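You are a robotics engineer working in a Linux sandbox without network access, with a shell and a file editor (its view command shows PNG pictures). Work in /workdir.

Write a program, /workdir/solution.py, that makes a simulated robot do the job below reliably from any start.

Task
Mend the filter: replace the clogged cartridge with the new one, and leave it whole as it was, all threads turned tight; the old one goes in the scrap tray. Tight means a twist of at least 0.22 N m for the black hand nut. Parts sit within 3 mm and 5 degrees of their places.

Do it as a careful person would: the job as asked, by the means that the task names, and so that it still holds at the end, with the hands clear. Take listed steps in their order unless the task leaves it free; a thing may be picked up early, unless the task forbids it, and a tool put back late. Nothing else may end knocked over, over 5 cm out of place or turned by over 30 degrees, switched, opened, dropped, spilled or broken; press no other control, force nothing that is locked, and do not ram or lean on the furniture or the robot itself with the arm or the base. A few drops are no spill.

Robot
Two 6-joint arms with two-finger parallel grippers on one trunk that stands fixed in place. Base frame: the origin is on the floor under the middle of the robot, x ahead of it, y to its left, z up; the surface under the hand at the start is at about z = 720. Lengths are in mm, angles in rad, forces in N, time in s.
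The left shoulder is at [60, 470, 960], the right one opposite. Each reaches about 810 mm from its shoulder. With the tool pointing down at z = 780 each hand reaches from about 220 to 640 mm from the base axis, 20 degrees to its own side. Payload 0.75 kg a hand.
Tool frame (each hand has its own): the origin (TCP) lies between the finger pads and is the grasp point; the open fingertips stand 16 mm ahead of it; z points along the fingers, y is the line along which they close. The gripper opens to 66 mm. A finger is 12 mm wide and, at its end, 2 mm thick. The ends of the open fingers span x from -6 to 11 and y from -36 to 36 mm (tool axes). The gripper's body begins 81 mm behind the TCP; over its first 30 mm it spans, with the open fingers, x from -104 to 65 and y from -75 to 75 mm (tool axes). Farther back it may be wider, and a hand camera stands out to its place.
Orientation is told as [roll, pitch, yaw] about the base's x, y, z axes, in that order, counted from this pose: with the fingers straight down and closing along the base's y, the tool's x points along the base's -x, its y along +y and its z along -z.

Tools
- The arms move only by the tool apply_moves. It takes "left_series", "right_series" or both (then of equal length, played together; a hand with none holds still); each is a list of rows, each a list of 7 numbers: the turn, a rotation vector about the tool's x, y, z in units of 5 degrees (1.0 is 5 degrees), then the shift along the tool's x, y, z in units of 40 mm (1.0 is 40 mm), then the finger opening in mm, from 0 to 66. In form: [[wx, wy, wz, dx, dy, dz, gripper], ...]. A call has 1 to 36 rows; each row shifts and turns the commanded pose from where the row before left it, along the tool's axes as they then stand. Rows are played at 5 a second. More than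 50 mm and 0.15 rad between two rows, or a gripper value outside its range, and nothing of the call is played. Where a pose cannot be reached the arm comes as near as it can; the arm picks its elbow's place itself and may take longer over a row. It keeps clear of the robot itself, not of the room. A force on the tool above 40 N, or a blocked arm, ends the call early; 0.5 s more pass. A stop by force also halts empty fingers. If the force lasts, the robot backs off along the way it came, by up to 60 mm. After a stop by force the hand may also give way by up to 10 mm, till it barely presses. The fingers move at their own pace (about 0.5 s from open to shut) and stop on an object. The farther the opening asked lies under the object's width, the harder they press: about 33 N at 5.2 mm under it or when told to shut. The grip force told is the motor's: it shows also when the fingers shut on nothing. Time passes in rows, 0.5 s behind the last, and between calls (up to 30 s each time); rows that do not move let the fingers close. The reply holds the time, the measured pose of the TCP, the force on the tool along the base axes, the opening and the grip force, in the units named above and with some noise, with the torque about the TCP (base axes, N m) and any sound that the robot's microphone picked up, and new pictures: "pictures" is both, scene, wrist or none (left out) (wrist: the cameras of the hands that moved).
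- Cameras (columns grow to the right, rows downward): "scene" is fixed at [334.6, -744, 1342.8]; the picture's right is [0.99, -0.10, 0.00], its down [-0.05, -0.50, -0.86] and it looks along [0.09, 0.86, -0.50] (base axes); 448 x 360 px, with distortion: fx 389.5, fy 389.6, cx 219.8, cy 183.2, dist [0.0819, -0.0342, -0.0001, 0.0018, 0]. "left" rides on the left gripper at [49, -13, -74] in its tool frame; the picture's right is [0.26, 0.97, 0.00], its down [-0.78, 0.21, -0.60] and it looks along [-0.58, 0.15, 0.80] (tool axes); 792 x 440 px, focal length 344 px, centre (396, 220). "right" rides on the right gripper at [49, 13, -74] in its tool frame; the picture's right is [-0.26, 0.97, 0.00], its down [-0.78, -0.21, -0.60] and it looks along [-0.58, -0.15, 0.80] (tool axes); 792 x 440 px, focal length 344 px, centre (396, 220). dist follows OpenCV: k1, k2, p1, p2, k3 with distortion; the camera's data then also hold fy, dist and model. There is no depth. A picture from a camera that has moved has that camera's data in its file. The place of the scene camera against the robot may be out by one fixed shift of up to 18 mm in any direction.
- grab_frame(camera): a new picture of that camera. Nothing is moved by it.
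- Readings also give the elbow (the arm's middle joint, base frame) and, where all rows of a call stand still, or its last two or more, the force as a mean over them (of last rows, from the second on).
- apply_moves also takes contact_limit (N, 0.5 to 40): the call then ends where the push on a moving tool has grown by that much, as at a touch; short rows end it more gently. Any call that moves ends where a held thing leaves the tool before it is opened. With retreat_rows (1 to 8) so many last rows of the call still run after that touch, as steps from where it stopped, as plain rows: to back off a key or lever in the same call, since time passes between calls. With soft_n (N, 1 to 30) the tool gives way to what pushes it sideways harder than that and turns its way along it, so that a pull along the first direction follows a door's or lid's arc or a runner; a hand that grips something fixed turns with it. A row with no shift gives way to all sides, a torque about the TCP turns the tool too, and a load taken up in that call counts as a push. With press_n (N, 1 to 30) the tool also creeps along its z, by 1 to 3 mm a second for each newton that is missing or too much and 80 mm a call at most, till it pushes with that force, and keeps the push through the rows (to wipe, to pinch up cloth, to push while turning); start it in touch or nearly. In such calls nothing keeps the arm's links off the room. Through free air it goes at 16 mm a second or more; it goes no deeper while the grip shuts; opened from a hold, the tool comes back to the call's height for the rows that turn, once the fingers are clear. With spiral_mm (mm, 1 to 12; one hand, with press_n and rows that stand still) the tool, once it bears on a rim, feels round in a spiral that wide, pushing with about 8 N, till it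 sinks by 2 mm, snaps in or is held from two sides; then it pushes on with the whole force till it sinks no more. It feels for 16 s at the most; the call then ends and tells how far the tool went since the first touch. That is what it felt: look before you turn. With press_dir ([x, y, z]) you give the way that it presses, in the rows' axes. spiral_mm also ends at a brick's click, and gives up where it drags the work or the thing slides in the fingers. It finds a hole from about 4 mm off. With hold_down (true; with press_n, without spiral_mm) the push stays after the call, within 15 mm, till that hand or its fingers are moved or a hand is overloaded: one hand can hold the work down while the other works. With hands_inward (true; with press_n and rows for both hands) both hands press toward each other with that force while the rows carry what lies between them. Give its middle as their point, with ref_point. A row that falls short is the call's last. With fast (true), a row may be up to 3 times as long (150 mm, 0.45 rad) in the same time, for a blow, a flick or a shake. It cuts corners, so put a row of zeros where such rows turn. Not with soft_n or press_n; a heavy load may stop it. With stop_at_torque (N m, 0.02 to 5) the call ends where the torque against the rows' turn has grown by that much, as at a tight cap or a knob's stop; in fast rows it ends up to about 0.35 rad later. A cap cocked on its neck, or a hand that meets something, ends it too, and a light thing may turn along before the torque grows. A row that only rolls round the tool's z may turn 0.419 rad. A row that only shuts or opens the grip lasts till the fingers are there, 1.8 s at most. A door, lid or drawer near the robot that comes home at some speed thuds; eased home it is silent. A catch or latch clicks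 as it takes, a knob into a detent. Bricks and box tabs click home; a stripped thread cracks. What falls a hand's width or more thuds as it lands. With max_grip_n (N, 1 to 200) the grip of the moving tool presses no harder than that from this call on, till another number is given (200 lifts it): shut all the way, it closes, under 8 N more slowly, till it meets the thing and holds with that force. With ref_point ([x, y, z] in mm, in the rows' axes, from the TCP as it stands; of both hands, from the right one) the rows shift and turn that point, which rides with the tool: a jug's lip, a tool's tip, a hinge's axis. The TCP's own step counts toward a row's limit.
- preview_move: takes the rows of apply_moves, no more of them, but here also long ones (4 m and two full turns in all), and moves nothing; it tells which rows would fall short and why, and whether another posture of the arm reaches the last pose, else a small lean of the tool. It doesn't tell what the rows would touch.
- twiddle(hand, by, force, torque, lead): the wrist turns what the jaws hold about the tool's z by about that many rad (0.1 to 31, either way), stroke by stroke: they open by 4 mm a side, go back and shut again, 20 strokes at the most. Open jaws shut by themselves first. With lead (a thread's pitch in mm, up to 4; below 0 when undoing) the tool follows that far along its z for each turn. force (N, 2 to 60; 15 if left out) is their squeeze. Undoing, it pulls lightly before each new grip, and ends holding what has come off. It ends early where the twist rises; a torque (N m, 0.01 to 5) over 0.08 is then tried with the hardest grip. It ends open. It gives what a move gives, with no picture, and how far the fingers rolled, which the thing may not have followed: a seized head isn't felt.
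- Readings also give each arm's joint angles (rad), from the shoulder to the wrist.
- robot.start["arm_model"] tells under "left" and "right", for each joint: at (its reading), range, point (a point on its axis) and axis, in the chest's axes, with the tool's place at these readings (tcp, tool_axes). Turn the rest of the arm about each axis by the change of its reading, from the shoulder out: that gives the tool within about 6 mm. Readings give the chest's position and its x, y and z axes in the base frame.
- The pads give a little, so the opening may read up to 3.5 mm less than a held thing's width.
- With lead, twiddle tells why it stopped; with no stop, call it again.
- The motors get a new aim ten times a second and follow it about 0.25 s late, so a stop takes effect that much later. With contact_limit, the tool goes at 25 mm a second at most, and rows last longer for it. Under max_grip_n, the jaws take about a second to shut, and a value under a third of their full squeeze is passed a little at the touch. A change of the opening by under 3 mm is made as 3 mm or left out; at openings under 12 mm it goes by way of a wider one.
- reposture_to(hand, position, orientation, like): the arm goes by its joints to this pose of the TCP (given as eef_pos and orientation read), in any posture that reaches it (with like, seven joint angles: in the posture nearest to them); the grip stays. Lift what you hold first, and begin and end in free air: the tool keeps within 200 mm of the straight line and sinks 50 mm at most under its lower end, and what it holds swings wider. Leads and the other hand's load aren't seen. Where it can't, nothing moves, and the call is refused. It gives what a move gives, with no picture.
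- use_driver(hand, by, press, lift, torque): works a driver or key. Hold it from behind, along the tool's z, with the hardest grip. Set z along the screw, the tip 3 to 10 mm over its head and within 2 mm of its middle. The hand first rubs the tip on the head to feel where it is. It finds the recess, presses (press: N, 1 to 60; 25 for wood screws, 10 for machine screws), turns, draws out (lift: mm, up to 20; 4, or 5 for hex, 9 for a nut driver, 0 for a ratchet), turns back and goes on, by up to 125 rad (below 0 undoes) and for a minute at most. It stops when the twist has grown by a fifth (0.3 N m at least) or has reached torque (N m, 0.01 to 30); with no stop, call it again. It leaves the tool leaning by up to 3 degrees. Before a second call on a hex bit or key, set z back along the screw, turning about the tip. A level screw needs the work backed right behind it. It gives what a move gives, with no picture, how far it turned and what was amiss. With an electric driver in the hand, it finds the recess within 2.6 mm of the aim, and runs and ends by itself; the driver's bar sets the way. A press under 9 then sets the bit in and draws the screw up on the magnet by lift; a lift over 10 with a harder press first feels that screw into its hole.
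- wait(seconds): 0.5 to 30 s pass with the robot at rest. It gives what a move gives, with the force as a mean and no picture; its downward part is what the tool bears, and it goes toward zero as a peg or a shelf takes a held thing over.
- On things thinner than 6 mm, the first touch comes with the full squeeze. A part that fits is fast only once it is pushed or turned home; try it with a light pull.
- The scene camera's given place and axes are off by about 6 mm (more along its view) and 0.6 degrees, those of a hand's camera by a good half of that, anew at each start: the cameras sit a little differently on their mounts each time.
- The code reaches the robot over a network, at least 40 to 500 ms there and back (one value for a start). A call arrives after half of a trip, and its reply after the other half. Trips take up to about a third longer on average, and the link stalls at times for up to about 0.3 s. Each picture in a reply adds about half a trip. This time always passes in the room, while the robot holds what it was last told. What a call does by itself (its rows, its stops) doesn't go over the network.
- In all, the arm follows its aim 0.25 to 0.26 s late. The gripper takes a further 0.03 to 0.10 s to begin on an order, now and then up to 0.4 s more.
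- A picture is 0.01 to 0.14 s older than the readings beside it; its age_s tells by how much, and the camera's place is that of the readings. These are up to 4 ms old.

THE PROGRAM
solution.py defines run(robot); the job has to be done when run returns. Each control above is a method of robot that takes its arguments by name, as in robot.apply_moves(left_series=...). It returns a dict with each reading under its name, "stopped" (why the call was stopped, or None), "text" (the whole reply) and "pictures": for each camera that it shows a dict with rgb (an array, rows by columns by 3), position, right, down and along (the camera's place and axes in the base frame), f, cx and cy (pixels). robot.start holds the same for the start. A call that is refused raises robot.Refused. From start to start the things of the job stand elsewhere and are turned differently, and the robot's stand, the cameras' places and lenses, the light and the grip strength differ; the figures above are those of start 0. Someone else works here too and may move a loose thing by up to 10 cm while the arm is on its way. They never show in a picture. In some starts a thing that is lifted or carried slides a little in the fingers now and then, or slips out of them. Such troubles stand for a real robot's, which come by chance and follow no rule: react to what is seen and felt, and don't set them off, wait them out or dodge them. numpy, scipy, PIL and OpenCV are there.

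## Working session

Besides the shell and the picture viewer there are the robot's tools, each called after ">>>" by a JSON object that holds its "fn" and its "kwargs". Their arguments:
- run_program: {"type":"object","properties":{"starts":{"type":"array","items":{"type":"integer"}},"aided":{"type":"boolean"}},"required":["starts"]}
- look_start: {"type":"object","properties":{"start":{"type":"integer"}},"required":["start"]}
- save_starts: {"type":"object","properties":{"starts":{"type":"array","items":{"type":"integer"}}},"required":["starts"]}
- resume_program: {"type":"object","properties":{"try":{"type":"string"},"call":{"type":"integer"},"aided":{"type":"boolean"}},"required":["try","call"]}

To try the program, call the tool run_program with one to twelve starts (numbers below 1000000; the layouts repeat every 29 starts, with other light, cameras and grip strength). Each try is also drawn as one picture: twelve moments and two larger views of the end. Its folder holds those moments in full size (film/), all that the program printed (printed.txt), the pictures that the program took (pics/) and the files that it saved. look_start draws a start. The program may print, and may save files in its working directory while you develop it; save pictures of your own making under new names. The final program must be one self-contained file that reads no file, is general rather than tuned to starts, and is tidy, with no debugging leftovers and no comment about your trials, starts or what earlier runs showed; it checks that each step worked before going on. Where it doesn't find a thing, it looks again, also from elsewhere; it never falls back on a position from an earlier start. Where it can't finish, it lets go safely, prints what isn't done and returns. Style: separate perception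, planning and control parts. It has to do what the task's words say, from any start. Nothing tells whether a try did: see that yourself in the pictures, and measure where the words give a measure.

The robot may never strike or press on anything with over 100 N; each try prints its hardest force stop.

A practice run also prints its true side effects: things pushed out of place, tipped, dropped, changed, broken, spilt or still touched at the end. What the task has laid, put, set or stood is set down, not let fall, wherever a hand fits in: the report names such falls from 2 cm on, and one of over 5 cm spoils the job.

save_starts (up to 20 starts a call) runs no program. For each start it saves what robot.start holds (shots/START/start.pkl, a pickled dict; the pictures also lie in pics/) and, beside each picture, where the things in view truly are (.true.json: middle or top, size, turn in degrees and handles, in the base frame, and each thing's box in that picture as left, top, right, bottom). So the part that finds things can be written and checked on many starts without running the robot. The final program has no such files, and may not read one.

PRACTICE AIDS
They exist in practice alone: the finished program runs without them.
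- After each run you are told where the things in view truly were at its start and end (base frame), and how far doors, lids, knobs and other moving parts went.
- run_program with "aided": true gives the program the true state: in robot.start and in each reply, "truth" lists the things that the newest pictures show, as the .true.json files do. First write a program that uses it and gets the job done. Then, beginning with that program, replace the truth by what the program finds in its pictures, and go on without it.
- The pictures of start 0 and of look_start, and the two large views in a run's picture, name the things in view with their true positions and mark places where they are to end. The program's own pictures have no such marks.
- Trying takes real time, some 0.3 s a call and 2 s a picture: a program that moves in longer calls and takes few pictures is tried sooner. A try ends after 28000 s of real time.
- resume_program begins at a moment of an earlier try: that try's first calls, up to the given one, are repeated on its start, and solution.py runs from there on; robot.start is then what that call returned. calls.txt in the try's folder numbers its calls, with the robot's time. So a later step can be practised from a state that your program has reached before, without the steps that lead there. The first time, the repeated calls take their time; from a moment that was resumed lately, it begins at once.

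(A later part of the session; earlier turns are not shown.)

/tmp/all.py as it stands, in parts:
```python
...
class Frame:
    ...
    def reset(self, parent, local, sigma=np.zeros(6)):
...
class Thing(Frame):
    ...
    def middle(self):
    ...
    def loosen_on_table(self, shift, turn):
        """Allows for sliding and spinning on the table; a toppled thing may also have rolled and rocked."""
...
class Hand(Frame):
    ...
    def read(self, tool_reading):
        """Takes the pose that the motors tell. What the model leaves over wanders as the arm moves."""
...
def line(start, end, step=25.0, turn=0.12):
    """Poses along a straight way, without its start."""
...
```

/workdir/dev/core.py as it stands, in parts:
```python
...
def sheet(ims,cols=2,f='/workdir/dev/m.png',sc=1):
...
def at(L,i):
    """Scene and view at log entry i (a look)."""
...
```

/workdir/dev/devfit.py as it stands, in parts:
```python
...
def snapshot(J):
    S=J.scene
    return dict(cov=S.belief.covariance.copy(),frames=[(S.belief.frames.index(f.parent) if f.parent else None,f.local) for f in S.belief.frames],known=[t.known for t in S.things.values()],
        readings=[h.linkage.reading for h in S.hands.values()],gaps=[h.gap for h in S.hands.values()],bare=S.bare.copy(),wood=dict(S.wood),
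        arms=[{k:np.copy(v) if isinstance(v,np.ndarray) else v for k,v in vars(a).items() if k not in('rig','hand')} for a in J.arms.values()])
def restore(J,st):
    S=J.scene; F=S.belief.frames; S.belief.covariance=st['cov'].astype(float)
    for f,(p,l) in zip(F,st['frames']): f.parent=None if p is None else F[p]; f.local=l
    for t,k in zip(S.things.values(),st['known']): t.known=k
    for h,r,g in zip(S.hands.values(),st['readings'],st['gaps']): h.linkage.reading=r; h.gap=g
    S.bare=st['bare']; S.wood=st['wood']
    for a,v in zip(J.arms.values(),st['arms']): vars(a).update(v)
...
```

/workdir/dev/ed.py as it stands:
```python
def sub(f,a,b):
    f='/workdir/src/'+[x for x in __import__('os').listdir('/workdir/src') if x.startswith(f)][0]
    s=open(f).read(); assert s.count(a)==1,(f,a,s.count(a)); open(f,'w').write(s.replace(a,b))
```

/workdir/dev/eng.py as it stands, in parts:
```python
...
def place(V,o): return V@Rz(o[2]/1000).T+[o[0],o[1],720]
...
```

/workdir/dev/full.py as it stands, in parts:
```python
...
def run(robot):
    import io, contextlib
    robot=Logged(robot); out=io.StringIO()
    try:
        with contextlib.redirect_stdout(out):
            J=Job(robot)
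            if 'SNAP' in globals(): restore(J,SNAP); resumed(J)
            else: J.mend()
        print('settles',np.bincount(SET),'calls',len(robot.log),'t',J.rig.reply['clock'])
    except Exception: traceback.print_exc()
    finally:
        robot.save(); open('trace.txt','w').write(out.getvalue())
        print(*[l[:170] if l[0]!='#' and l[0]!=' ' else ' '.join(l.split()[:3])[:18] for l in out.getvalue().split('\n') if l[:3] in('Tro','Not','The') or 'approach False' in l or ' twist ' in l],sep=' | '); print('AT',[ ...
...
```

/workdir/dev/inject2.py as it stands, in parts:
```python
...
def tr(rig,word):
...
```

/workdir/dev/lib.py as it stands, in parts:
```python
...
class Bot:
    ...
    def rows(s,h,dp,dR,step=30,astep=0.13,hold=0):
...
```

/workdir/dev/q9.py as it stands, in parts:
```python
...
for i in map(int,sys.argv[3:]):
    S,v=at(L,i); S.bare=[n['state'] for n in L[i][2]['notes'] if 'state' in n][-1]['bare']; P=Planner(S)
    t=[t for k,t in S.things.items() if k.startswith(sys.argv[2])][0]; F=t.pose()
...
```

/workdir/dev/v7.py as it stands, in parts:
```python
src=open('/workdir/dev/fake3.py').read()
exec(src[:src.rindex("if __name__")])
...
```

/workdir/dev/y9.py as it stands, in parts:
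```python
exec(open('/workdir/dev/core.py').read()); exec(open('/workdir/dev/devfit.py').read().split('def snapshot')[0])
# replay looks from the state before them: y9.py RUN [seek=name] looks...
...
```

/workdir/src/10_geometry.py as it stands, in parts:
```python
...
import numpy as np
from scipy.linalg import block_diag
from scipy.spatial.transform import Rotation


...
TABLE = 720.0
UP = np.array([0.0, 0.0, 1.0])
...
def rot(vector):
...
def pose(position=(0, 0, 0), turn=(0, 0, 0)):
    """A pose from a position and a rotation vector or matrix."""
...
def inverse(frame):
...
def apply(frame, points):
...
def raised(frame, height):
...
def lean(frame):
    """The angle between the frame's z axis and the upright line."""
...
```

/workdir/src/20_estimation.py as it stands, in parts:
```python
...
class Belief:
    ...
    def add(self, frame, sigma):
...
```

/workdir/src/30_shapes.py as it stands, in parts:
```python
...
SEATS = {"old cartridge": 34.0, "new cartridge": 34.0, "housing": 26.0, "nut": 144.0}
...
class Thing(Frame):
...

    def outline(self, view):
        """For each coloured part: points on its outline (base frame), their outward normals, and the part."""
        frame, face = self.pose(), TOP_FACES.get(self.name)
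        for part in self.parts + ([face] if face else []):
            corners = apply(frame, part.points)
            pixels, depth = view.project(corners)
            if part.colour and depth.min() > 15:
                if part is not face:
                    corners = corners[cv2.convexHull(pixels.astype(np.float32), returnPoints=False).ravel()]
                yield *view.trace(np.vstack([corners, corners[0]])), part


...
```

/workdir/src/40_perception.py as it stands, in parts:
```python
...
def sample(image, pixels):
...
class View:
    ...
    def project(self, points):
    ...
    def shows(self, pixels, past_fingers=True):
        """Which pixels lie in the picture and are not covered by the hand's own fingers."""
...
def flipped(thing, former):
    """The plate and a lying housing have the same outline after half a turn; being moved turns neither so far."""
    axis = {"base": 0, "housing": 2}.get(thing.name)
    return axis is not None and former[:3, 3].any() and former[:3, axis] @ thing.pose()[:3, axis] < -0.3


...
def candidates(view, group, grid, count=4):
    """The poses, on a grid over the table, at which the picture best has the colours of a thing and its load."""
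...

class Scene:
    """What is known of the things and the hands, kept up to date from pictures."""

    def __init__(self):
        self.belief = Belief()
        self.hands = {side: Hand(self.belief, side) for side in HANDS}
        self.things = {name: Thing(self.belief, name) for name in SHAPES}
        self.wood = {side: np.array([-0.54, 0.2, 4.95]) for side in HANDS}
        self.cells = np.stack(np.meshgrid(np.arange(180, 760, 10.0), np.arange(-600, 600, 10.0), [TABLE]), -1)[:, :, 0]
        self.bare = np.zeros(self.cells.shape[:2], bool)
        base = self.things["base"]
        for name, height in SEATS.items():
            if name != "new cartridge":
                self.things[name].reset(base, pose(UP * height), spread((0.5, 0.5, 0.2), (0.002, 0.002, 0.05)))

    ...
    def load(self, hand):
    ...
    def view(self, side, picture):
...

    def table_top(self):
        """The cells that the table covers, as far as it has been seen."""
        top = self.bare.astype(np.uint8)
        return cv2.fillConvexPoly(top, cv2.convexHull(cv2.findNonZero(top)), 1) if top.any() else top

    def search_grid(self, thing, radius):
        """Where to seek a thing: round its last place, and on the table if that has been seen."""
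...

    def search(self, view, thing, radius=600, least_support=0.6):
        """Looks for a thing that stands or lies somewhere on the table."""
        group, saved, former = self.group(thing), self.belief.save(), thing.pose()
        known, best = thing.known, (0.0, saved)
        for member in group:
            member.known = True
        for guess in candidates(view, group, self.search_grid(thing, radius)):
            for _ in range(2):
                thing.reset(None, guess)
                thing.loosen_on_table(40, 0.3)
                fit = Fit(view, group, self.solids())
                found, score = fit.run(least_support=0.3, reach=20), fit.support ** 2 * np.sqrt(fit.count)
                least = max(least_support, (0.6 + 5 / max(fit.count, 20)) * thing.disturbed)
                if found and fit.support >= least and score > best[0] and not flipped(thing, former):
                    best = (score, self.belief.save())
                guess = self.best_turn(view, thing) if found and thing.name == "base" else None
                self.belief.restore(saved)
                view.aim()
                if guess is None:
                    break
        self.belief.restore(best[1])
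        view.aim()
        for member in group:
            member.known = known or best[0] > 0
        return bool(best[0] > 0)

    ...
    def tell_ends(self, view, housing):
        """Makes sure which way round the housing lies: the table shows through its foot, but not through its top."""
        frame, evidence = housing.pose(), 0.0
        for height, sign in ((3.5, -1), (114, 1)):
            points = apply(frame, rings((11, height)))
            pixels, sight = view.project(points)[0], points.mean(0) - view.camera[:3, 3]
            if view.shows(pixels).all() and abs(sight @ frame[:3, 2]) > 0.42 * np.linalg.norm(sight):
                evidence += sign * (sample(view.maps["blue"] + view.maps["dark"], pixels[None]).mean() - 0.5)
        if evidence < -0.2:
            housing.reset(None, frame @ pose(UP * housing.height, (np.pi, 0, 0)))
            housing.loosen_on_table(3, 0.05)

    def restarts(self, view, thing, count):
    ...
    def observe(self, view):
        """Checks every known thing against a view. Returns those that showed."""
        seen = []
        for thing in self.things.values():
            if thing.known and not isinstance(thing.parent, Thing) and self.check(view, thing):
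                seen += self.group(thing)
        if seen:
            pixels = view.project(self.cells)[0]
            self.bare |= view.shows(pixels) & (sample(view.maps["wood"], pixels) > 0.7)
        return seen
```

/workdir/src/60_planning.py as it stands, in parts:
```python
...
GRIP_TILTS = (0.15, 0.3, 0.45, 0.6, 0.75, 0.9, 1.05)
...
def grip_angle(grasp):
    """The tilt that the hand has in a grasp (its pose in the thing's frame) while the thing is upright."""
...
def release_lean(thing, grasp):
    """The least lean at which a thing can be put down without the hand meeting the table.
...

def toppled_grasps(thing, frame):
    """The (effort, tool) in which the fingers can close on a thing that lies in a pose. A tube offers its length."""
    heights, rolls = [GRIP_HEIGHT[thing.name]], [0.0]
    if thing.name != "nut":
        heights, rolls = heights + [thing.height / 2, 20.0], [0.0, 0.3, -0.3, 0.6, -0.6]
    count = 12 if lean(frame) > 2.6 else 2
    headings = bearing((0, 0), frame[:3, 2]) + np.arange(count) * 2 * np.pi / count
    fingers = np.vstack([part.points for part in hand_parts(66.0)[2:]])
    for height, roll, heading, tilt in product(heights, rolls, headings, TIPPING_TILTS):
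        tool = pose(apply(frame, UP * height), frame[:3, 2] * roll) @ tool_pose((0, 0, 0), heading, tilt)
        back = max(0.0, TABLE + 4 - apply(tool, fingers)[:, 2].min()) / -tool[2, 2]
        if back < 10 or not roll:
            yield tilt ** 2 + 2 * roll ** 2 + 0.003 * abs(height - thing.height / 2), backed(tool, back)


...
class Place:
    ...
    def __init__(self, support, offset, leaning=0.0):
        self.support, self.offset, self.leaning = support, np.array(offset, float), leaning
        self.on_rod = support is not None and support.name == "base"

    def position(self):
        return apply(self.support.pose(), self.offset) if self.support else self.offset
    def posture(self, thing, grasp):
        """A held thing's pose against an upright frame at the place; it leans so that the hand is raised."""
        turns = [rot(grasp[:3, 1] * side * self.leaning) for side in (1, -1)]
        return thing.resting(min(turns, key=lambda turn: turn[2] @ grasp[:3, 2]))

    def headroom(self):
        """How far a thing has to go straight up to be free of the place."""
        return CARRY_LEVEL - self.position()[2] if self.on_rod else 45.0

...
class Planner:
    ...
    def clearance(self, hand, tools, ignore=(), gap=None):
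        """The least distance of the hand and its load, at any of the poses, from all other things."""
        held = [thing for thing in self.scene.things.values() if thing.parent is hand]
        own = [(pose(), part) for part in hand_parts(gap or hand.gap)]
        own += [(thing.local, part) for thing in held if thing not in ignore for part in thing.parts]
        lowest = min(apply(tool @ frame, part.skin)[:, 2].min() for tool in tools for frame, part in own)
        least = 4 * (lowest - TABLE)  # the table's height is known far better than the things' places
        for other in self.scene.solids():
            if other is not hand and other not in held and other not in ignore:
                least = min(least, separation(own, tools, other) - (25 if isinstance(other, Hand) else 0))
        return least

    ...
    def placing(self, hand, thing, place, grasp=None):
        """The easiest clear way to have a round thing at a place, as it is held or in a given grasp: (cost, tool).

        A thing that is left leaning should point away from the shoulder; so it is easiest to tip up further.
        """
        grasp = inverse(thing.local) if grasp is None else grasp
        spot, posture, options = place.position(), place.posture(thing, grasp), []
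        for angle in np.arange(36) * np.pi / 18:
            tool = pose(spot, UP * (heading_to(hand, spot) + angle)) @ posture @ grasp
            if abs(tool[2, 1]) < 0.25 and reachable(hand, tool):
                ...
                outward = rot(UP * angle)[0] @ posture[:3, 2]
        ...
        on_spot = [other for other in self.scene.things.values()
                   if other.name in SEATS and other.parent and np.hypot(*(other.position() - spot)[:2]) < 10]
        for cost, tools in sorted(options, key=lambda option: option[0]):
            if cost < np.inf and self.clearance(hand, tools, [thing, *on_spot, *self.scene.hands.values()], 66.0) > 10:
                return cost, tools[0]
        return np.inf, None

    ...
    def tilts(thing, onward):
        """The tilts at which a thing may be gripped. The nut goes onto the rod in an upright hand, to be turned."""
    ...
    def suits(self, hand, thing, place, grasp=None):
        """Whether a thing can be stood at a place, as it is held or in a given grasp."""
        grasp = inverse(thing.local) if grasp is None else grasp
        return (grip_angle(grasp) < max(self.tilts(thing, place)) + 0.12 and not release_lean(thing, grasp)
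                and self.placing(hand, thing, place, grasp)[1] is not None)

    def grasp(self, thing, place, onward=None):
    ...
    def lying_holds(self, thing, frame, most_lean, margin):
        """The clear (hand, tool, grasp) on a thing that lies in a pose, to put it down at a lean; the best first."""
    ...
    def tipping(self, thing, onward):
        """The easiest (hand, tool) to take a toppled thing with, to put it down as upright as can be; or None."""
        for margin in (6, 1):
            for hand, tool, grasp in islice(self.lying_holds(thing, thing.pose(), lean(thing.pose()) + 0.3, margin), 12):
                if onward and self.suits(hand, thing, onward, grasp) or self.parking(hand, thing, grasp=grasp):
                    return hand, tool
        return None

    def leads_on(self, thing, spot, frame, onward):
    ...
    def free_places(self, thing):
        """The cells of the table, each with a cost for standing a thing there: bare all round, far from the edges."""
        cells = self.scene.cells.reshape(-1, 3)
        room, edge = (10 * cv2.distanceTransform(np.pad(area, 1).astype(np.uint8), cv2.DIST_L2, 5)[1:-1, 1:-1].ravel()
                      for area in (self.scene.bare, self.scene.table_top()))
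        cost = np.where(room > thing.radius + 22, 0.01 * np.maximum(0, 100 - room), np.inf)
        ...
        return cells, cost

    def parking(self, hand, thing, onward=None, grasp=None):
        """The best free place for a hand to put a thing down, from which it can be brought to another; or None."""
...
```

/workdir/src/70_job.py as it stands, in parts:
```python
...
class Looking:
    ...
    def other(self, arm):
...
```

View /workdir/dev/m.png

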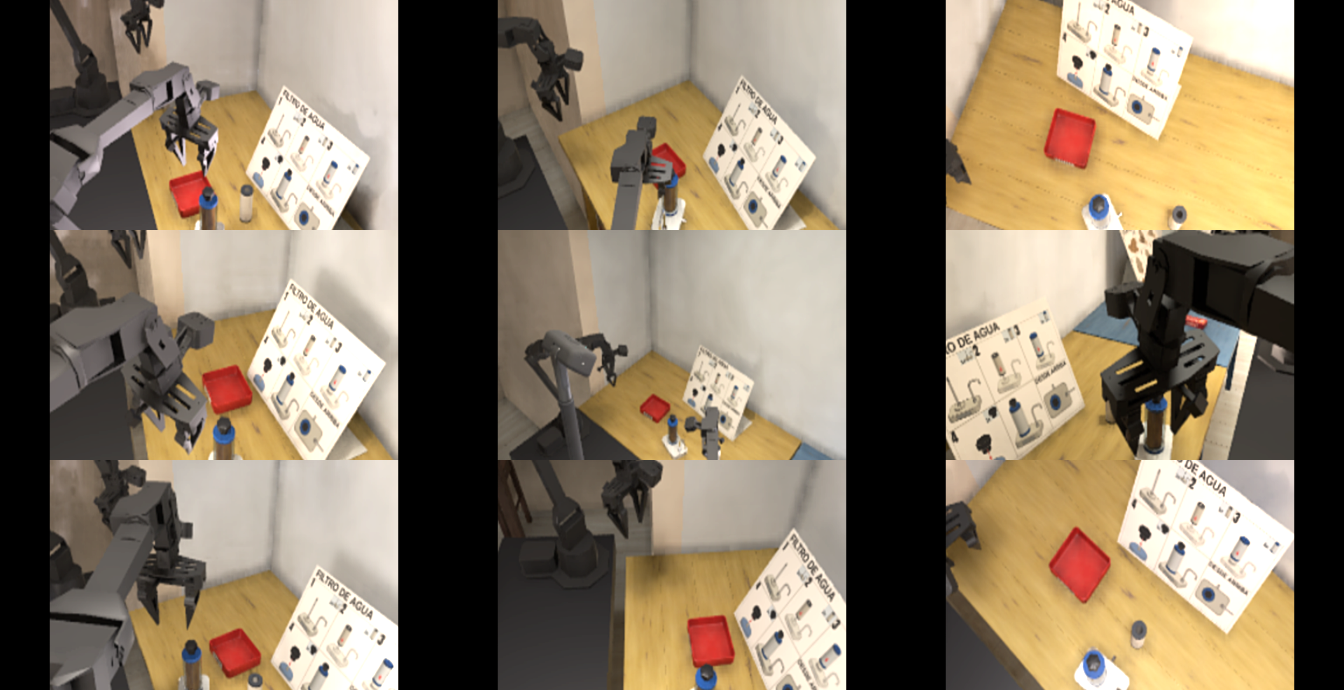

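```bash
cd /workdir && cat dev/fake.py dev/fake3.py
```

```text
exec(open('/workdir/dev/core.py').read())
import traceback
def truth(n):
    T={}
    for f in glob.glob(f'/workdir/shots/{n}/pics/*.true.json'):
        for t in json.load(open(f))['things']: T[t['name']]=t
    return T
class Fake:
    class Refused(Exception): pass
    def __init__(s,n):
        s.start=pickle.load(open(f'/workdir/shots/{n}/start.pkl','rb')); s.T={h:reading(s.start,h) for h in HANDS}; s.gap=dict(left=66,right=66); s.n=0; s.rows=0; s.trace=[]
    def reply(s):
        s.n+=1; d=dict(stopped=None)
        for h in HANDS:
            d[h+'_eef_pos']=s.T[h][:3,3]; d[h+'_orientation']=Rotation.from_matrix(s.T[h][:3,:3]@FINGERS_DOWN).as_euler('xyz'); d[h+'_finger_gap']=s.gap[h]; d[h+'_joint angles']=[0]*7; d[h+'_wrist_torque']=np.array([0,0,getattr(s,'tw',0.)])
        return d
    def reposture_to(s,**k): return s.reply()
    def apply_moves(s,**k):
        for h in HANDS:
            for r in k.get(h+'_series',[]):
                s.T[h]=s.T[h]@pose(np.array(r[3:6])*40,np.array(r[:3])*np.radians(5)); s.rows+=1; s.trace.append((h,s.T[h]))
                if r[6]>0: s.gap[h]=r[6]
        rl=sum(r[2] for h in HANDS for r in k.get(h+'_series',[]))*np.radians(5); s.tw=1. if 0.05<rl<0.21 else 0.
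        d=s.reply()
        if k.get('stop_at_torque')==0.12 and s.J.nut_height()<1.5: d['stopped']='torque'
        return d
Arm.commanded=lambda s,j,lead=0,push=0: pose(SHOULDER[s.side])@forward(j)[0]
Arm.learn=lambda *a:None
def lower(s,tool,due,step=4.5):
    s.move(raised(tool,max(due,0))); return due>0
Arm.lower=lower
def grip(s,arm,thing):
    s.rig.robot.gap[arm.side]=WIDTH[thing.name]; arm.fingers(0)
    if not (thing is s.nut and thing.parent and s.log and s.log[-1].startswith('nut')): s.log.append('%s %s%.2f'%(thing.name[:3],arm.side[0],np.pi-lean(arm.hand.pose())))
Handling.grip=grip
_lg=Handling.let_go
def lg(s,arm,thing):
    s.log.append('->%s'%('(%d,%d,l%.1f,t%.2f)'%(*thing.position()[:2],lean(thing.pose()),np.pi-lean(arm.hand.pose())) if not thing.parent else thing.parent.name)); _lg(s,arm,thing)
Handling.let_go=lg
def look(s,arm,seek=()):
    for t in s.scene.things.values(): t.known=True
    s.looks+=1; return list(s.scene.things.values())
Looking.look=look
_la=Looking.look_at
def la(s,arm,*a,**k):
    r=_la(s,arm,*a,**k)
    if not r: s.log.append('NOVIEW-'+arm.side[0])
    return r
Looking.look_at=la
_sl=Planner.shifting
def sl(s,shifts):
    r=_sl(s,shifts); print('   slide',r and (r[0].name,round(lean(r[1]),2),r[0].reading_for(r[1]).round(2).tolist(),r[2])); return r
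Planner.shifting=sl
Looking.calibrate=lambda s:[(a.synchronise(),a.move(REST[a.side])) for a in s.arms.values()]
def setup(n):
    R=Fake(n); J=Job(R); T=truth(n); J.log=[]; J.looks=0; R.J=J
    b=T['water filter base']; y=np.radians(b['yaw']); J.base.reset(None,pose(np.array(b['centre'])-rot(UP*y)@[43.3,9,77],UP*y),spread(0,0))
    J.new.reset(None,pose(np.r_[T['new cartridge']['centre'][:2],TABLE]),spread(0,0))
    t=T['filter scrap']; J.tray.reset(None,pose(np.r_[t['top'][:2],TABLE],UP*np.radians(t['yaw'])),spread(0,0))
    c=J.scene.cells; J.scene.bare=(c[...,0]>285)&(c[...,0]<640)&(c[...,1]>-480)&(c[...,1]<380)
    return R,J
if __name__=='__main__':
  for n in map(int,sys.argv[1:]):
    try:
        R,J=setup(n); t0=time.time(); J.mend(); print(n,' '.join(J.log),'| calls',R.n,'rows',R.rows,'looks',J.looks,'cpu %.0f'%(time.time()-t0),flush=True)
    except Exception: print(n,J.log); traceback.print_exc()
# toppled parts near where they would fall, in logged scenes: fake3.py SEED N [name]
import os
exec(open('/workdir/dev/fake.py').read().split("if __name__")[0])
import faulthandler; faulthandler.dump_traceback_later(float(os.environ.get("DUMP",9999)),exit=True)
SC=pickle.load(open('/workdir/dev/scenes.pkl','rb')); seed=int(sys.argv[1]); bad=0
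def build(key):
    R,J=setup(0); s=SC[key]; J.scene.bare=s['bare']
    for t in (J.base,J.tray,J.new): t.reset(None,s[t.name])
    J.calibrate(); J.look(None); J.first_turn=J.base.pose()[:3,:3]
    for t,src in ((J.nut,0),(J.housing,0)):
        hand,tool=J.planner.grasp(t,place_of(t)) if t is J.housing else (J.nearest(t.position())[0].hand,None)
        g=inverse(t.pose())@tool if tool is not None else tool_pose(UP*22,0)
        spot=J.planner.parking(hand,t,J.seat(t),g) or J.planner.parking(hand,t,None,g); t.reset(None,pose(spot.offset))
    return R,J
if __name__=='__main__':
  for k in (range(int(sys.argv[2])) if ',' not in sys.argv[2] else map(int,sys.argv[2].strip(',').split(','))):
    rng=np.random.default_rng(seed*1000+k); key=rng.choice(list(SC)); R,J=build(key)
    t=[J.housing,J.new,J.nut,J.housing,J.old][k%5]; ang=rng.choice(TOPPLED[t.name]); home=t.position()
    if t is not J.old: J.old.reset(J.tray,pose(UP*4))
    if t in (J.housing,J.nut): J.new.reset(J.base,pose(UP*34))
    if t is J.nut: J.housing.reset(J.base,pose(UP*26))
    if t is J.old or rng.random()<.3: home=home+(( J.tray if t is J.old else J.base).position()-home)*rng.uniform(0,1)
    hull=cv2.convexHull(cv2.findNonZero(J.scene.bare.astype(np.uint8)))
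    for q in range(300):
        c=np.r_[home[:2]+rng.normal(0,60+q,2),TABLE]; t.reset(None,pose(c)@t.resting(rot(UP*rng.uniform(0,6.28))@rot([0,ang,0])))
        if cv2.pointPolygonTest(hull,((c[0]-180)/10,(c[1]+600)/10),True)>2 and c[0]<660 and min(separation([(pose(),p) for p in t.parts],[t.pose()],o) for o in J.scene.things.values() if o is not t)>0: break
    if q==299: print(k,key,t.name,'no sample',home,[(o.name,o.position().round()) for o in J.scene.things.values()]); continue
    t0=time.time(); p=t.middle(); h=np.degrees(bearing((0,0),t.pose()[:3,2])); sep=min(separation([(pose(),p) for p in t.parts],[t.pose()],o) for o in J.scene.things.values() if o is not t)
    try: J.fetch(t,J.seat(t) if t is not J.old else Place(J.tray,UP*4)); r='ok'
    except Trouble as e: r='FAIL %s'%e; bad+=1
    if os.environ.get('ALL') or r!='ok' or len(J.log)>7 or time.time()-t0>15: print(k,key,t.name[:3],'%.1f'%ang,p[:2].round(),'h%d'%h,'sep %d'%sep,r,' '.join(J.log),'cpu %.0f'%(time.time()-t0),flush=True)
  print('bad',bad)
```

```bash
cd /workdir && export OMP_NUM_THREADS=1 && cat > /tmp/e.py <<'E'
exec(open('/workdir/dev/ed.py').read())
sub('10','from scipy.linalg import block_diag\n','from scipy.linalg import block_diag\nfrom scipy.ndimage import minimum_filter1d\n')
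sub('40','''        self.cells = np.stack(np.meshgrid(np.arange(180, 760, 10.0), np.arange(-600, 600, 10.0), [TABLE]), -1)[:, :, 0]
        self.bare = np.zeros(self.cells.shape[:2], bool)
''','''        self.table = Table()
''')
sub('40','''class Scene:
''','''class Table:
    """A map of the table top. A wall stands at its left end, and a leaflet, leaning back, towards its far side."""

    def __init__(self):
        self.cells = np.stack(np.meshgrid(np.arange(180, 800, 10.0), np.arange(-720, 720, 10.0), [TABLE]), -1)[:, :, 0]
        self.bare = np.zeros(self.cells.shape[:2], bool)
        self.depths = np.full(len(self.cells), 570.0)  # how far ahead each row of cells is open

    def note(self, view):
        pixels = view.project(self.cells)[0]
        self.bare |= view.shows(pixels) & (sample(view.maps["wood"], pixels) > 0.7)
        ground = view.shows(pixels) & (sample(view.maps["ground"], pixels) > 0.7)
        self.depths = np.maximum(self.depths, (ground * self.cells[..., 0]).max(1))

    def top(self):
        """The cells that the table covers, as far as it has been seen."""
        top = cv2.morphologyEx(self.bare.astype(np.uint8), cv2.MORPH_OPEN, np.ones((3, 3), np.uint8))
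        return cv2.fillConvexPoly(top, cv2.convexHull(cv2.findNonZero(top)), 1) if top.any() else top

    def room(self, points):
        """The least distance of the points from the table top, the wall and the leaflet."""
        (x, y, z), rows = points.T, self.cells[:, 0, 1]
        wall = np.maximum(rows[self.bare.sum(1) > 12].max(initial=480) - y, 230 - x)
        leaflet = np.interp(y, rows, minimum_filter1d(self.depths, 7)) + 0.3 * (z - TABLE) - x
        leaflet = np.maximum(leaflet, z - TABLE - 280)
        return min(wall.min(), leaflet.min(), 4 * (z.min() - TABLE))  # the height is known far better than the rest

    def grid(self, near=None, radius=np.inf):
        """Points at which to seek a thing: on the table round a point, or anywhere ahead."""
        grid = np.stack(np.meshgrid(np.arange(200, 1000, 7.0), np.arange(-720, 720, 7.0), [0.0]), -1).reshape(-1, 3)
        if near is None:
            return grid
        top = cv2.dilate(self.top(), np.ones((5, 5), np.uint8))
        on_top = sample(top, (grid[None, :, :2] - self.cells[0, 0, :2]) / 10)[0] > 0
        return grid[on_top & (np.linalg.norm(grid[:, :2] - near[:2], axis=1) < radius)]


class Scene:
''')
s=open('/workdir/src/40_perception.py').read()
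a=s.index('    def table_top'); b=s.index('    def search(')
sub('40',s[a:b],'')
sub('40','''        for guess in candidates(view, group, self.search_grid(thing, radius)):
''','''        for guess in candidates(view, group, self.table.grid(thing.middle() if former[:3, 3].any() else None, radius)):
''')
sub('40','''            pixels = view.project(self.cells)[0]
            self.bare |= view.shows(pixels) & (sample(view.maps["wood"], pixels) > 0.7)
        return seen''','''            self.table.note(view)
        return seen''')
sub('40','''    """The plate and a lying housing have the same outline after half a turn; being moved turns neither so far."""
    axis = {"base": 0, "housing": 2}.get(thing.name)
''','''    """The plate and a lying tube have the same outline after half a turn; being moved turns neither so far."""
    axis = {"base": 0, "nut": None, "tray": None}.get(thing.name, 2)
''')
sub('40','''            housing.reset(None, frame @ pose(UP * housing.height, (np.pi, 0, 0)))
            housing.loosen_on_table(3, 0.05)
''','''            housing.swap_ends()
''')
sub('30','''    def outline(self, view):
        """For each coloured part''','''    def reversed(self):
        """The pose with the ends swapped."""
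        return self.pose() @ pose(UP * self.height, (np.pi, 0, 0))

    def swap_ends(self):
        self.reset(None, self.reversed())
        self.loosen_on_table(3, 0.05)

    def outline(self, view):
        """For each coloured part''')
sub('60','''        lowest = min(apply(tool @ frame, part.skin)[:, 2].min() for tool in tools for frame, part in own)
        least = 4 * (lowest - TABLE)  # the table's height is known far better than the things' places
''','''        skin = np.vstack([apply(frame, part.skin) for frame, part in own])
        least = self.scene.table.room(np.vstack([apply(tool, skin) for tool in tools]))
''')
sub('60','''        cells = self.scene.cells.reshape(-1, 3)
''','''        cells = self.scene.table.cells.reshape(-1, 3)
''')
sub('60','(self.scene.bare, self.scene.table_top())','(self.scene.table.bare, self.scene.table.top())')
# scrap may lie
sub('60','''        self.on_rod = support is not None and support.name == "base"
''','''        self.on_rod = support is not None and support.name == "base"
        self.in_tray = support is not None and support.name == "tray"
''')
sub('60','''        """A held thing's pose against an upright frame at the place; it leans so that the hand is raised."""
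        turns = [rot(grasp[:3, 1] * side * self.leaning) for side in (1, -1)]
''','''        """A held thing's pose against an upright frame at the place; it leans so that the hand is raised.

        Scrap that has been picked up lying is laid in its tray.
        """
        leaning = 1.57 if self.in_tray and not stands_in(thing, grasp) else self.leaning
        turns = [rot(grasp[:3, 1] * side * leaning) for side in (1, -1)]
''')
sub('60','''def toppled_grasps(thing, frame):''','''def stands_in(thing, grasp, tilts=GRIP_TILTS):
    """Whether a grasp is one with which a thing can be stood upright among others."""
    return grip_angle(grasp) < max(tilts) + 0.12 and not release_lean(thing, grasp)


def toppled_grasps(thing, frame):''')
sub('60','''        """Whether a thing can be stood at a place, as it is held or in a given grasp."""
        grasp = inverse(thing.local) if grasp is None else grasp
        return (grip_angle(grasp) < max(self.tilts(thing, place)) + 0.12 and not release_lean(thing, grasp)
                and self.placing(hand, thing, place, grasp)[1] is not None)
''','''        """Whether a thing can be put at a place, as it is held or in a given grasp."""
        grasp = inverse(thing.local) if grasp is None else grasp
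        return ((place.in_tray or stands_in(thing, grasp, self.tilts(thing, place)))
                and self.placing(hand, thing, place, grasp)[1] is not None)
''')
sub('60','''                   if other.name in SEATS and other.parent and np.hypot(*(other.position() - spot)[:2]) < 10]
''','''                   if other.name in SEATS and other.parent and np.hypot(*(other.position() - spot)[:2]) < 10]
        on_spot += [place.support] if place.in_tray and lean(posture) > 1 else []
''')
sub('60','''        for margin in (6, 1):
            for hand, tool, grasp in islice(self.lying_holds(thing, thing.pose(), lean(thing.pose()) + 0.3, margin), 12):
                if onward and self.suits(hand, thing, onward, grasp) or self.parking(hand, thing, grasp=grasp):
                    return hand, tool
        return None
''','''        if "cartridge" in thing.name and not any(self.lying_holds(thing, thing.pose(), 1.0, 6)):
            thing.swap_ends()  # they are alike
        for margin in (6, 1):
            holds = list(islice(self.lying_holds(thing, thing.pose(), lean(thing.pose()) + 0.3, margin), 12))
            for hand, tool, grasp in holds:
                if onward and self.suits(hand, thing, onward, grasp):
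                    return hand, tool
            for hand, tool, grasp in holds:
                if self.parking(hand, thing, grasp=grasp):
                    return hand, tool
        return None
''')
sub('30','''    def reversed(self):
        """The pose with the ends swapped."""
        return self.pose() @ pose(UP * self.height, (np.pi, 0, 0))

    def swap_ends(self):
        self.reset(None, self.reversed())
''','''    def swap_ends(self):
        self.reset(None, self.pose() @ pose(UP * self.height, (np.pi, 0, 0)))
''')
E
python3 /tmp/e.py
python3 - <<'E'
import re
f='/workdir/dev/devfit.py'; s=open(f).read()
s=s.replace("bare=S.bare.copy(),","bare=S.table.bare.copy(),depths=S.table.depths.copy(),disturbed=[t.disturbed for t in S.things.values()],")
s=s.replace("S.bare=st['bare']; S.wood","S.table.bare=st['bare']; S.table.depths=st['depths']; [setattr(t,'disturbed',k) for t,k in zip(S.things.values(),st.get('disturbed',[0]*6))]; S.wood")
open(f,'w').write(s)
f='/workdir/dev/core.py'; s=open(f).read()
s=s.replace("    for h,r,g in zip(S.hands.values(),st['readings']","    for t,k in zip(S.things.values(),st.get('disturbed',())): t.disturbed=k\n    if 'depths' in st: S.table.bare=st['bare'].copy(); S.table.depths=st['depths'].copy()\n    else: k=(S.table.bare.shape[0]-st['bare'].shape[0])//2; S.table.bare[k:k+st['bare'].shape[0],:st['bare'].shape[1]]=st['bare']\n    for h,r,g in zip(S.hands.values(),st['readings']")
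s+='''def table_at(L,upto):
    T=Table()
    for i,(nm,kw,d) in enumerate(L[:upto]):
        st=[n['state'] for n in d.get('notes',[]) if 'state' in n]
        if st and any(st[-1]['known']): T.note(at(L,i)[1])
    return T
'''
open(f,'w').write(s)
f='/workdir/dev/q7.py'; s=open(f).read()
s=re.sub(r"    if st\['bare'\].shape.*\n.*\n","",s); open(f,'w').write(s)
f='/workdir/dev/q9.py'; s=open(f).read()
s=s.replace("S.bare=[n['state'] for n in L[i][2]['notes'] if 'state' in n][-1]['bare'];","S.table=table_at(L,i+1);"); open(f,'w').write(s)
f='/workdir/dev/fake.py'; s=open(f).read()
s=s.replace("c=J.scene.cells; J.scene.bare=","c=J.scene.table.cells; J.scene.table.depths[:]=700; J.scene.table.bare="); open(f,'w').write(s)
f='/workdir/dev/fake3.py'; s=open(f).read()
s=s.replace("J.scene.bare=s['bare']","J.scene.table.bare=s['bare']; J.scene.table.depths=s['depths']").replace("J.scene.bare.astype(np.uint8)","J.scene.table.top()").replace("(c[1]+600)/10","(c[1]+720)/10").replace("and c[0]<660 and","and J.scene.table.room(apply(t.pose(),t.corners)+UP*5)>0 and c[0]<660 and"); open(f,'w').write(s)
E
cat > dev/q11.py <<'E'
exec(open('/workdir/dev/core.py').read())
import re
SC={}; ims=[]; have=set()
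for f in sorted(glob.glob('/workdir/runs/0[234]*/log.pkl'))[::-1]:
    n=int(re.search(r'start(\d+)',f)[1])
    if n%29 in have: continue
    try:
        L=pickle.load(open(f,'rb')); tr=open(f.replace('log.pkl','trace.txt')).read()
        if not tr.startswith('#') or int(tr[1:].split()[0])<12: continue
        i=int(re.search(r'#(\d+) t\d+ > (approach|shift)',tr)[1])
        if i<35: continue
        T=table_at(L,i+1); S,_=at(L,i)
    except Exception as e: continue
    have.add(n%29); SC[n%29]=dict(bare=T.bare,depths=T.depths,**{k:S.things[k].pose() for k in('base','tray','new cartridge')})
    im=cv2.resize(np.dstack([T.bare*160,T.bare*160,T.top()*200]).astype(np.uint8),None,fx=2,fy=2,interpolation=0)
    for r,d in enumerate(minimum_filter1d(T.depths,7)): cv2.circle(im,(int((d-175)/5),2*r),1,(0,255,0))
    w=T.cells[:,0,1][T.bare.sum(1)>12].max(initial=480); cv2.line(im,(0,int((w+725)/5)),(130,int((w+725)/5)),(0,255,255)); cv2.putText(im,str(n%29),(3,14),0,.5,(255,255,255)); ims.append(np.pad(im,((2,2),(2,2),(0,0)),constant_values=80))
print(sorted(have)); pickle.dump(SC,open('/workdir/dev/scenes.pkl','wb')); sheet(ims,cols=10)
E
python3 dev/q11.py
```

```text
[0, 1, 2, 3, 4, 5, 6, 7, 8, 9, 10, 11, 13, 14, 15, 16, 17, 18, 19, 20, 21, 22, 23, 24, 27, 28]
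```

View /workdir/dev/m.png

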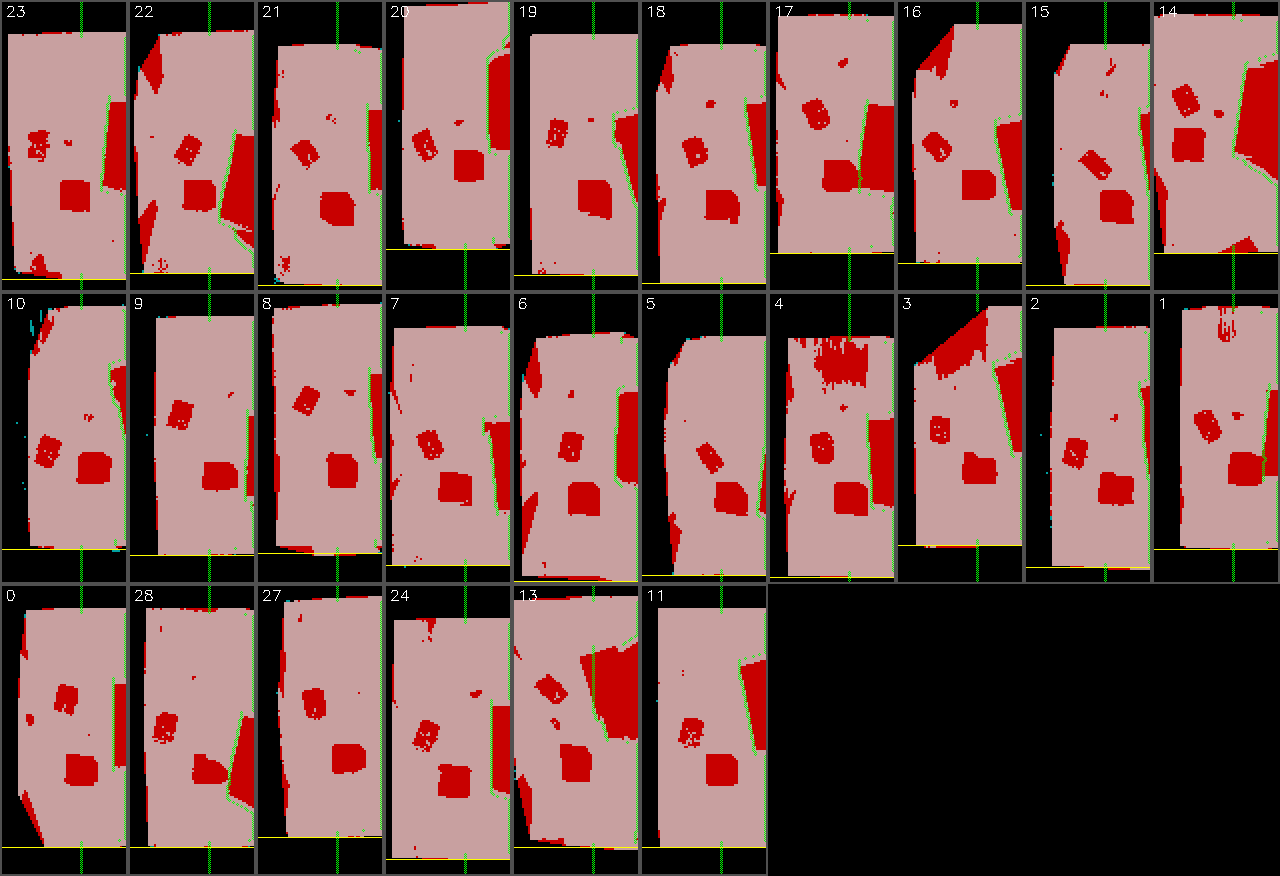

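```bash
cd /workdir; wc -l src/*.py; cat src/10_geometry.py src/20_estimation.py
```

```text
   130 src/10_geometry.py
   106 src/20_estimation.py
   192 src/30_shapes.py
   476 src/40_perception.py
   211 src/50_control.py
   369 src/60_planning.py
   114 src/70_job.py
   226 src/72_handling.py
   153 src/74_threading.py
   121 src/80_main.py
  2098 total
"""Mend the water filter: nut off, housing off, swap the cartridge, housing on, nut tight.

Parts of this file: geometry, estimation, perception, control, planning, the job.
Lengths are in mm and angles in rad; a pose is a 4 x 4 matrix in the robot's base frame.
"""
from itertools import islice, product

import cv2
import numpy as np
from scipy.linalg import block_diag
from scipy.ndimage import minimum_filter1d
from scipy.spatial.transform import Rotation


class Trouble(Exception):
    """A step cannot be finished."""


class Lost(Trouble):
    """A thing is not, or no longer, where it was believed to be."""

    def __init__(self, thing, how):
        super().__init__(f"the {thing.name} {how}")
        self.thing = thing


# ======================================================================================
# Geometry
# ======================================================================================

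TABLE = 720.0
UP = np.array([0.0, 0.0, 1.0])
FINGERS_DOWN = np.diag([-1.0, 1.0, -1.0])
HANDS = ("left", "right")

SHOULDER = {"left": np.array([60.0, 470.0, 960.0]), "right": np.array([60.0, -470.0, 960.0])}
LINKS = np.array([[0, 0, 0], [0, 0, 0], [59.55, 0, 300], [0, 0, 300], [0, 0, 0], [0, 0, 0]])
JOINT_AXES = np.eye(3)[[2, 1, 1, 2, 1, 2]]
HAND_LENGTH = 199.7
UPPER_ARM, FOREARM = np.linalg.norm(LINKS[2:4], axis=1)
ELBOW_STRAIGHT = np.arctan2(LINKS[2, 0], LINKS[2, 2])


def rot(vector):
    return cv2.Rodrigues(np.asarray(vector, float))[0]


def rotvec(matrix):
    return Rotation.from_matrix(matrix).as_rotvec()


def pose(position=(0, 0, 0), turn=(0, 0, 0)):
    """A pose from a position and a rotation vector or matrix."""
    result = np.eye(4)
    result[:3, :3] = turn if np.ndim(turn) == 2 else rot(turn)
    result[:3, 3] = position
    return result


def inverse(frame):
    return pose(-frame[:3, :3].T @ frame[:3, 3], frame[:3, :3].T)


def apply(frame, points):
    return np.asarray(points, float) @ frame[:3, :3].T + frame[:3, 3]


def difference(start, end):
    """Shift and turn from one pose to another, in the axes of the first."""
    step = inverse(start) @ end
    return np.r_[step[:3, 3], rotvec(step[:3, :3])]


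def adjoint(frame):
    """Turns a small motion in the frame's own axes into one in the base frame."""
    turn, result = frame[:3, :3], np.zeros((6, 6))
    result[:3, :3] = result[3:, 3:] = turn
    result[:3, 3:] = np.cross(frame[:3, 3], turn.T).T
    return result


def raised(frame, height):
    return pose(UP * height) @ frame


def lean(frame):
    """The angle between the frame's z axis and the upright line."""
    return np.arccos(np.clip(frame[2, 2], -1, 1))


def righted(frame):
    """The nearest turn whose z axis points up."""
    axis = np.cross(frame[:3, 2], UP)
    size = np.linalg.norm(axis)
    return rot(axis / max(size, 1e-9) * np.arctan2(size, frame[2, 2])) @ frame[:3, :3]


def blend(start, end, share):
    step = difference(start, end) * share
    return start @ pose(step[:3], step[3:])


def forward(joints):
    """The tool's pose from the shoulder, and the small motion that each joint gives."""
    frame, screws = np.eye(4), []
    for link, axis, angle in zip(LINKS, JOINT_AXES, joints):
        frame = frame @ pose(link, axis * angle)
        direction = frame[:3, :3] @ axis
        screws.append(np.r_[np.cross(frame[:3, 3], direction), direction])
    return frame @ pose(UP * HAND_LENGTH), np.array(screws).T


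def backward(tool):
    """Joint angles, elbow up, for a tool pose from the shoulder; stretched out if too far."""
    x, y, z = tool[:3, 3] - HAND_LENGTH * tool[:3, 2]
    cosine = (x * x + y * y + z * z - UPPER_ARM ** 2 - FOREARM ** 2) / (2 * UPPER_ARM * FOREARM)
    bend, waist = np.arccos(np.clip(cosine, -1, 1)), np.arctan2(y, x)
    upper = np.arctan2(np.hypot(x, y), z) - np.arctan2(FOREARM * np.sin(bend), UPPER_ARM + FOREARM * np.cos(bend))
    wrist = (rot(UP * waist) @ rot([0, upper + bend, 0])).T @ tool[:3, :3]
    return np.array([waist, upper - ELBOW_STRAIGHT, bend + ELBOW_STRAIGHT, np.arctan2(wrist[1, 2], wrist[0, 2]),
                     np.arccos(np.clip(wrist[2, 2], -1, 1)), np.arctan2(wrist[2, 1], -wrist[2, 0])])


def bearing(origin, point):
    return np.arctan2(point[1] - origin[1], point[0] - origin[0])


def tool_pose(position, heading, tilt=0.0, roll=0.0):
    """Fingers down, then tilted towards the heading and rolled about themselves."""
    return pose(position, rot(UP * heading) @ rot([0, -tilt, 0]) @ FINGERS_DOWN @ rot(UP * roll))


# ======================================================================================
# Estimation: one Kalman filter over the arms' errors and the things' poses
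# ======================================================================================

def spread(shift, turn):
    """Six standard deviations; either half may be given as one number or as three."""
    return np.r_[np.broadcast_to(shift, 3), np.broadcast_to(turn, 3)].astype(float)


class Belief:
    """The covariance of the errors of all frames, six numbers for each."""

    def __init__(self):
        self.frames = []
        self.covariance = np.zeros((0, 0))

    def add(self, frame, sigma):
        self.frames.append(frame)
        self.covariance = block_diag(self.covariance, np.diag(sigma ** 2))
        return slice(len(self.covariance) - 6, len(self.covariance))

    def save(self):
        return self.covariance.copy(), [(frame.parent, frame.local) for frame in self.frames]

    def restore(self, saved):
        self.covariance = saved[0].copy()
        for frame, (parent, local) in zip(self.frames, saved[1]):
            frame.parent, frame.local = parent, local

    def update(self, measure, stages):
        """Iterated update; returns by how many standard deviations the frames had to move.

        measure(stage) gives the Jacobian of what was measured, its information matrix and its pull.
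        """
        total = np.zeros(len(self.covariance))
        for stage in stages:
            jacobian, information, pull = measure(stage)
            cross = self.covariance @ jacobian.T
            weight = np.linalg.inv(np.eye(len(pull)) + information @ jacobian @ cross)
            force = weight @ (pull + information @ jacobian @ total)
            step, total = cross @ force - total, cross @ force
            for frame in self.frames:
                frame.correct(step[frame.index])
        self.covariance -= cross @ weight @ information @ cross.T
        self.covariance = (self.covariance + self.covariance.T) / 2
        return np.sqrt(max(force @ jacobian @ total, 0.0))


class Frame:
    """A pose against a parent frame (None: the room), known up to a small motion in its own axes."""

    def __init__(self, belief, parent, local, sigma=np.zeros(6)):
        self.belief, self.parent, self.local = belief, parent, local
        self.index = belief.add(self, sigma)

    def pose(self):
        return self.parent.pose() @ self.local if self.parent else self.local

    def position(self):
        return self.pose()[:3, 3]

    def motions(self):
        return adjoint(self.pose())

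    def jacobian(self):
        result = self.parent.jacobian() if self.parent else np.zeros((6, len(self.belief.covariance)))
        result[:, self.index] += self.motions()
        return result

    def correct(self, step):
        self.local = self.local @ pose(step[:3], step[3:])

    def loosen(self, sigma, axes=np.eye(3)):
        """Adds uncertainty, along the frame's own axes or along others that are given in them."""
        both = block_diag(axes, axes)
        self.belief.covariance[self.index, self.index] += both @ np.diag(sigma ** 2) @ both.T

    def reset(self, parent, local, sigma=np.zeros(6)):
        self.parent, self.local = parent, local
        self.belief.covariance[self.index] = self.belief.covariance[:, self.index] = 0
        self.loosen(sigma)


class Linkage(Frame):
    """The end of an arm: its joints are read with fixed offsets, which are what is estimated."""

    def __init__(self, belief, shoulder, sigma):
        super().__init__(belief, shoulder, np.zeros(6), sigma)
        self.reading = np.zeros(6)

    def pose(self):
        return self.pose_at(self.reading)

    def motions(self):
        return adjoint(self.parent.pose()) @ forward(self.reading + self.local)[1]

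    def correct(self, step):
        self.local = self.local + step

    def pose_at(self, reading):
        return self.parent.pose() @ forward(reading + self.local)[0]

    def reading_for(self, tool):
        return backward(inverse(self.parent.pose()) @ tool) - self.local
```

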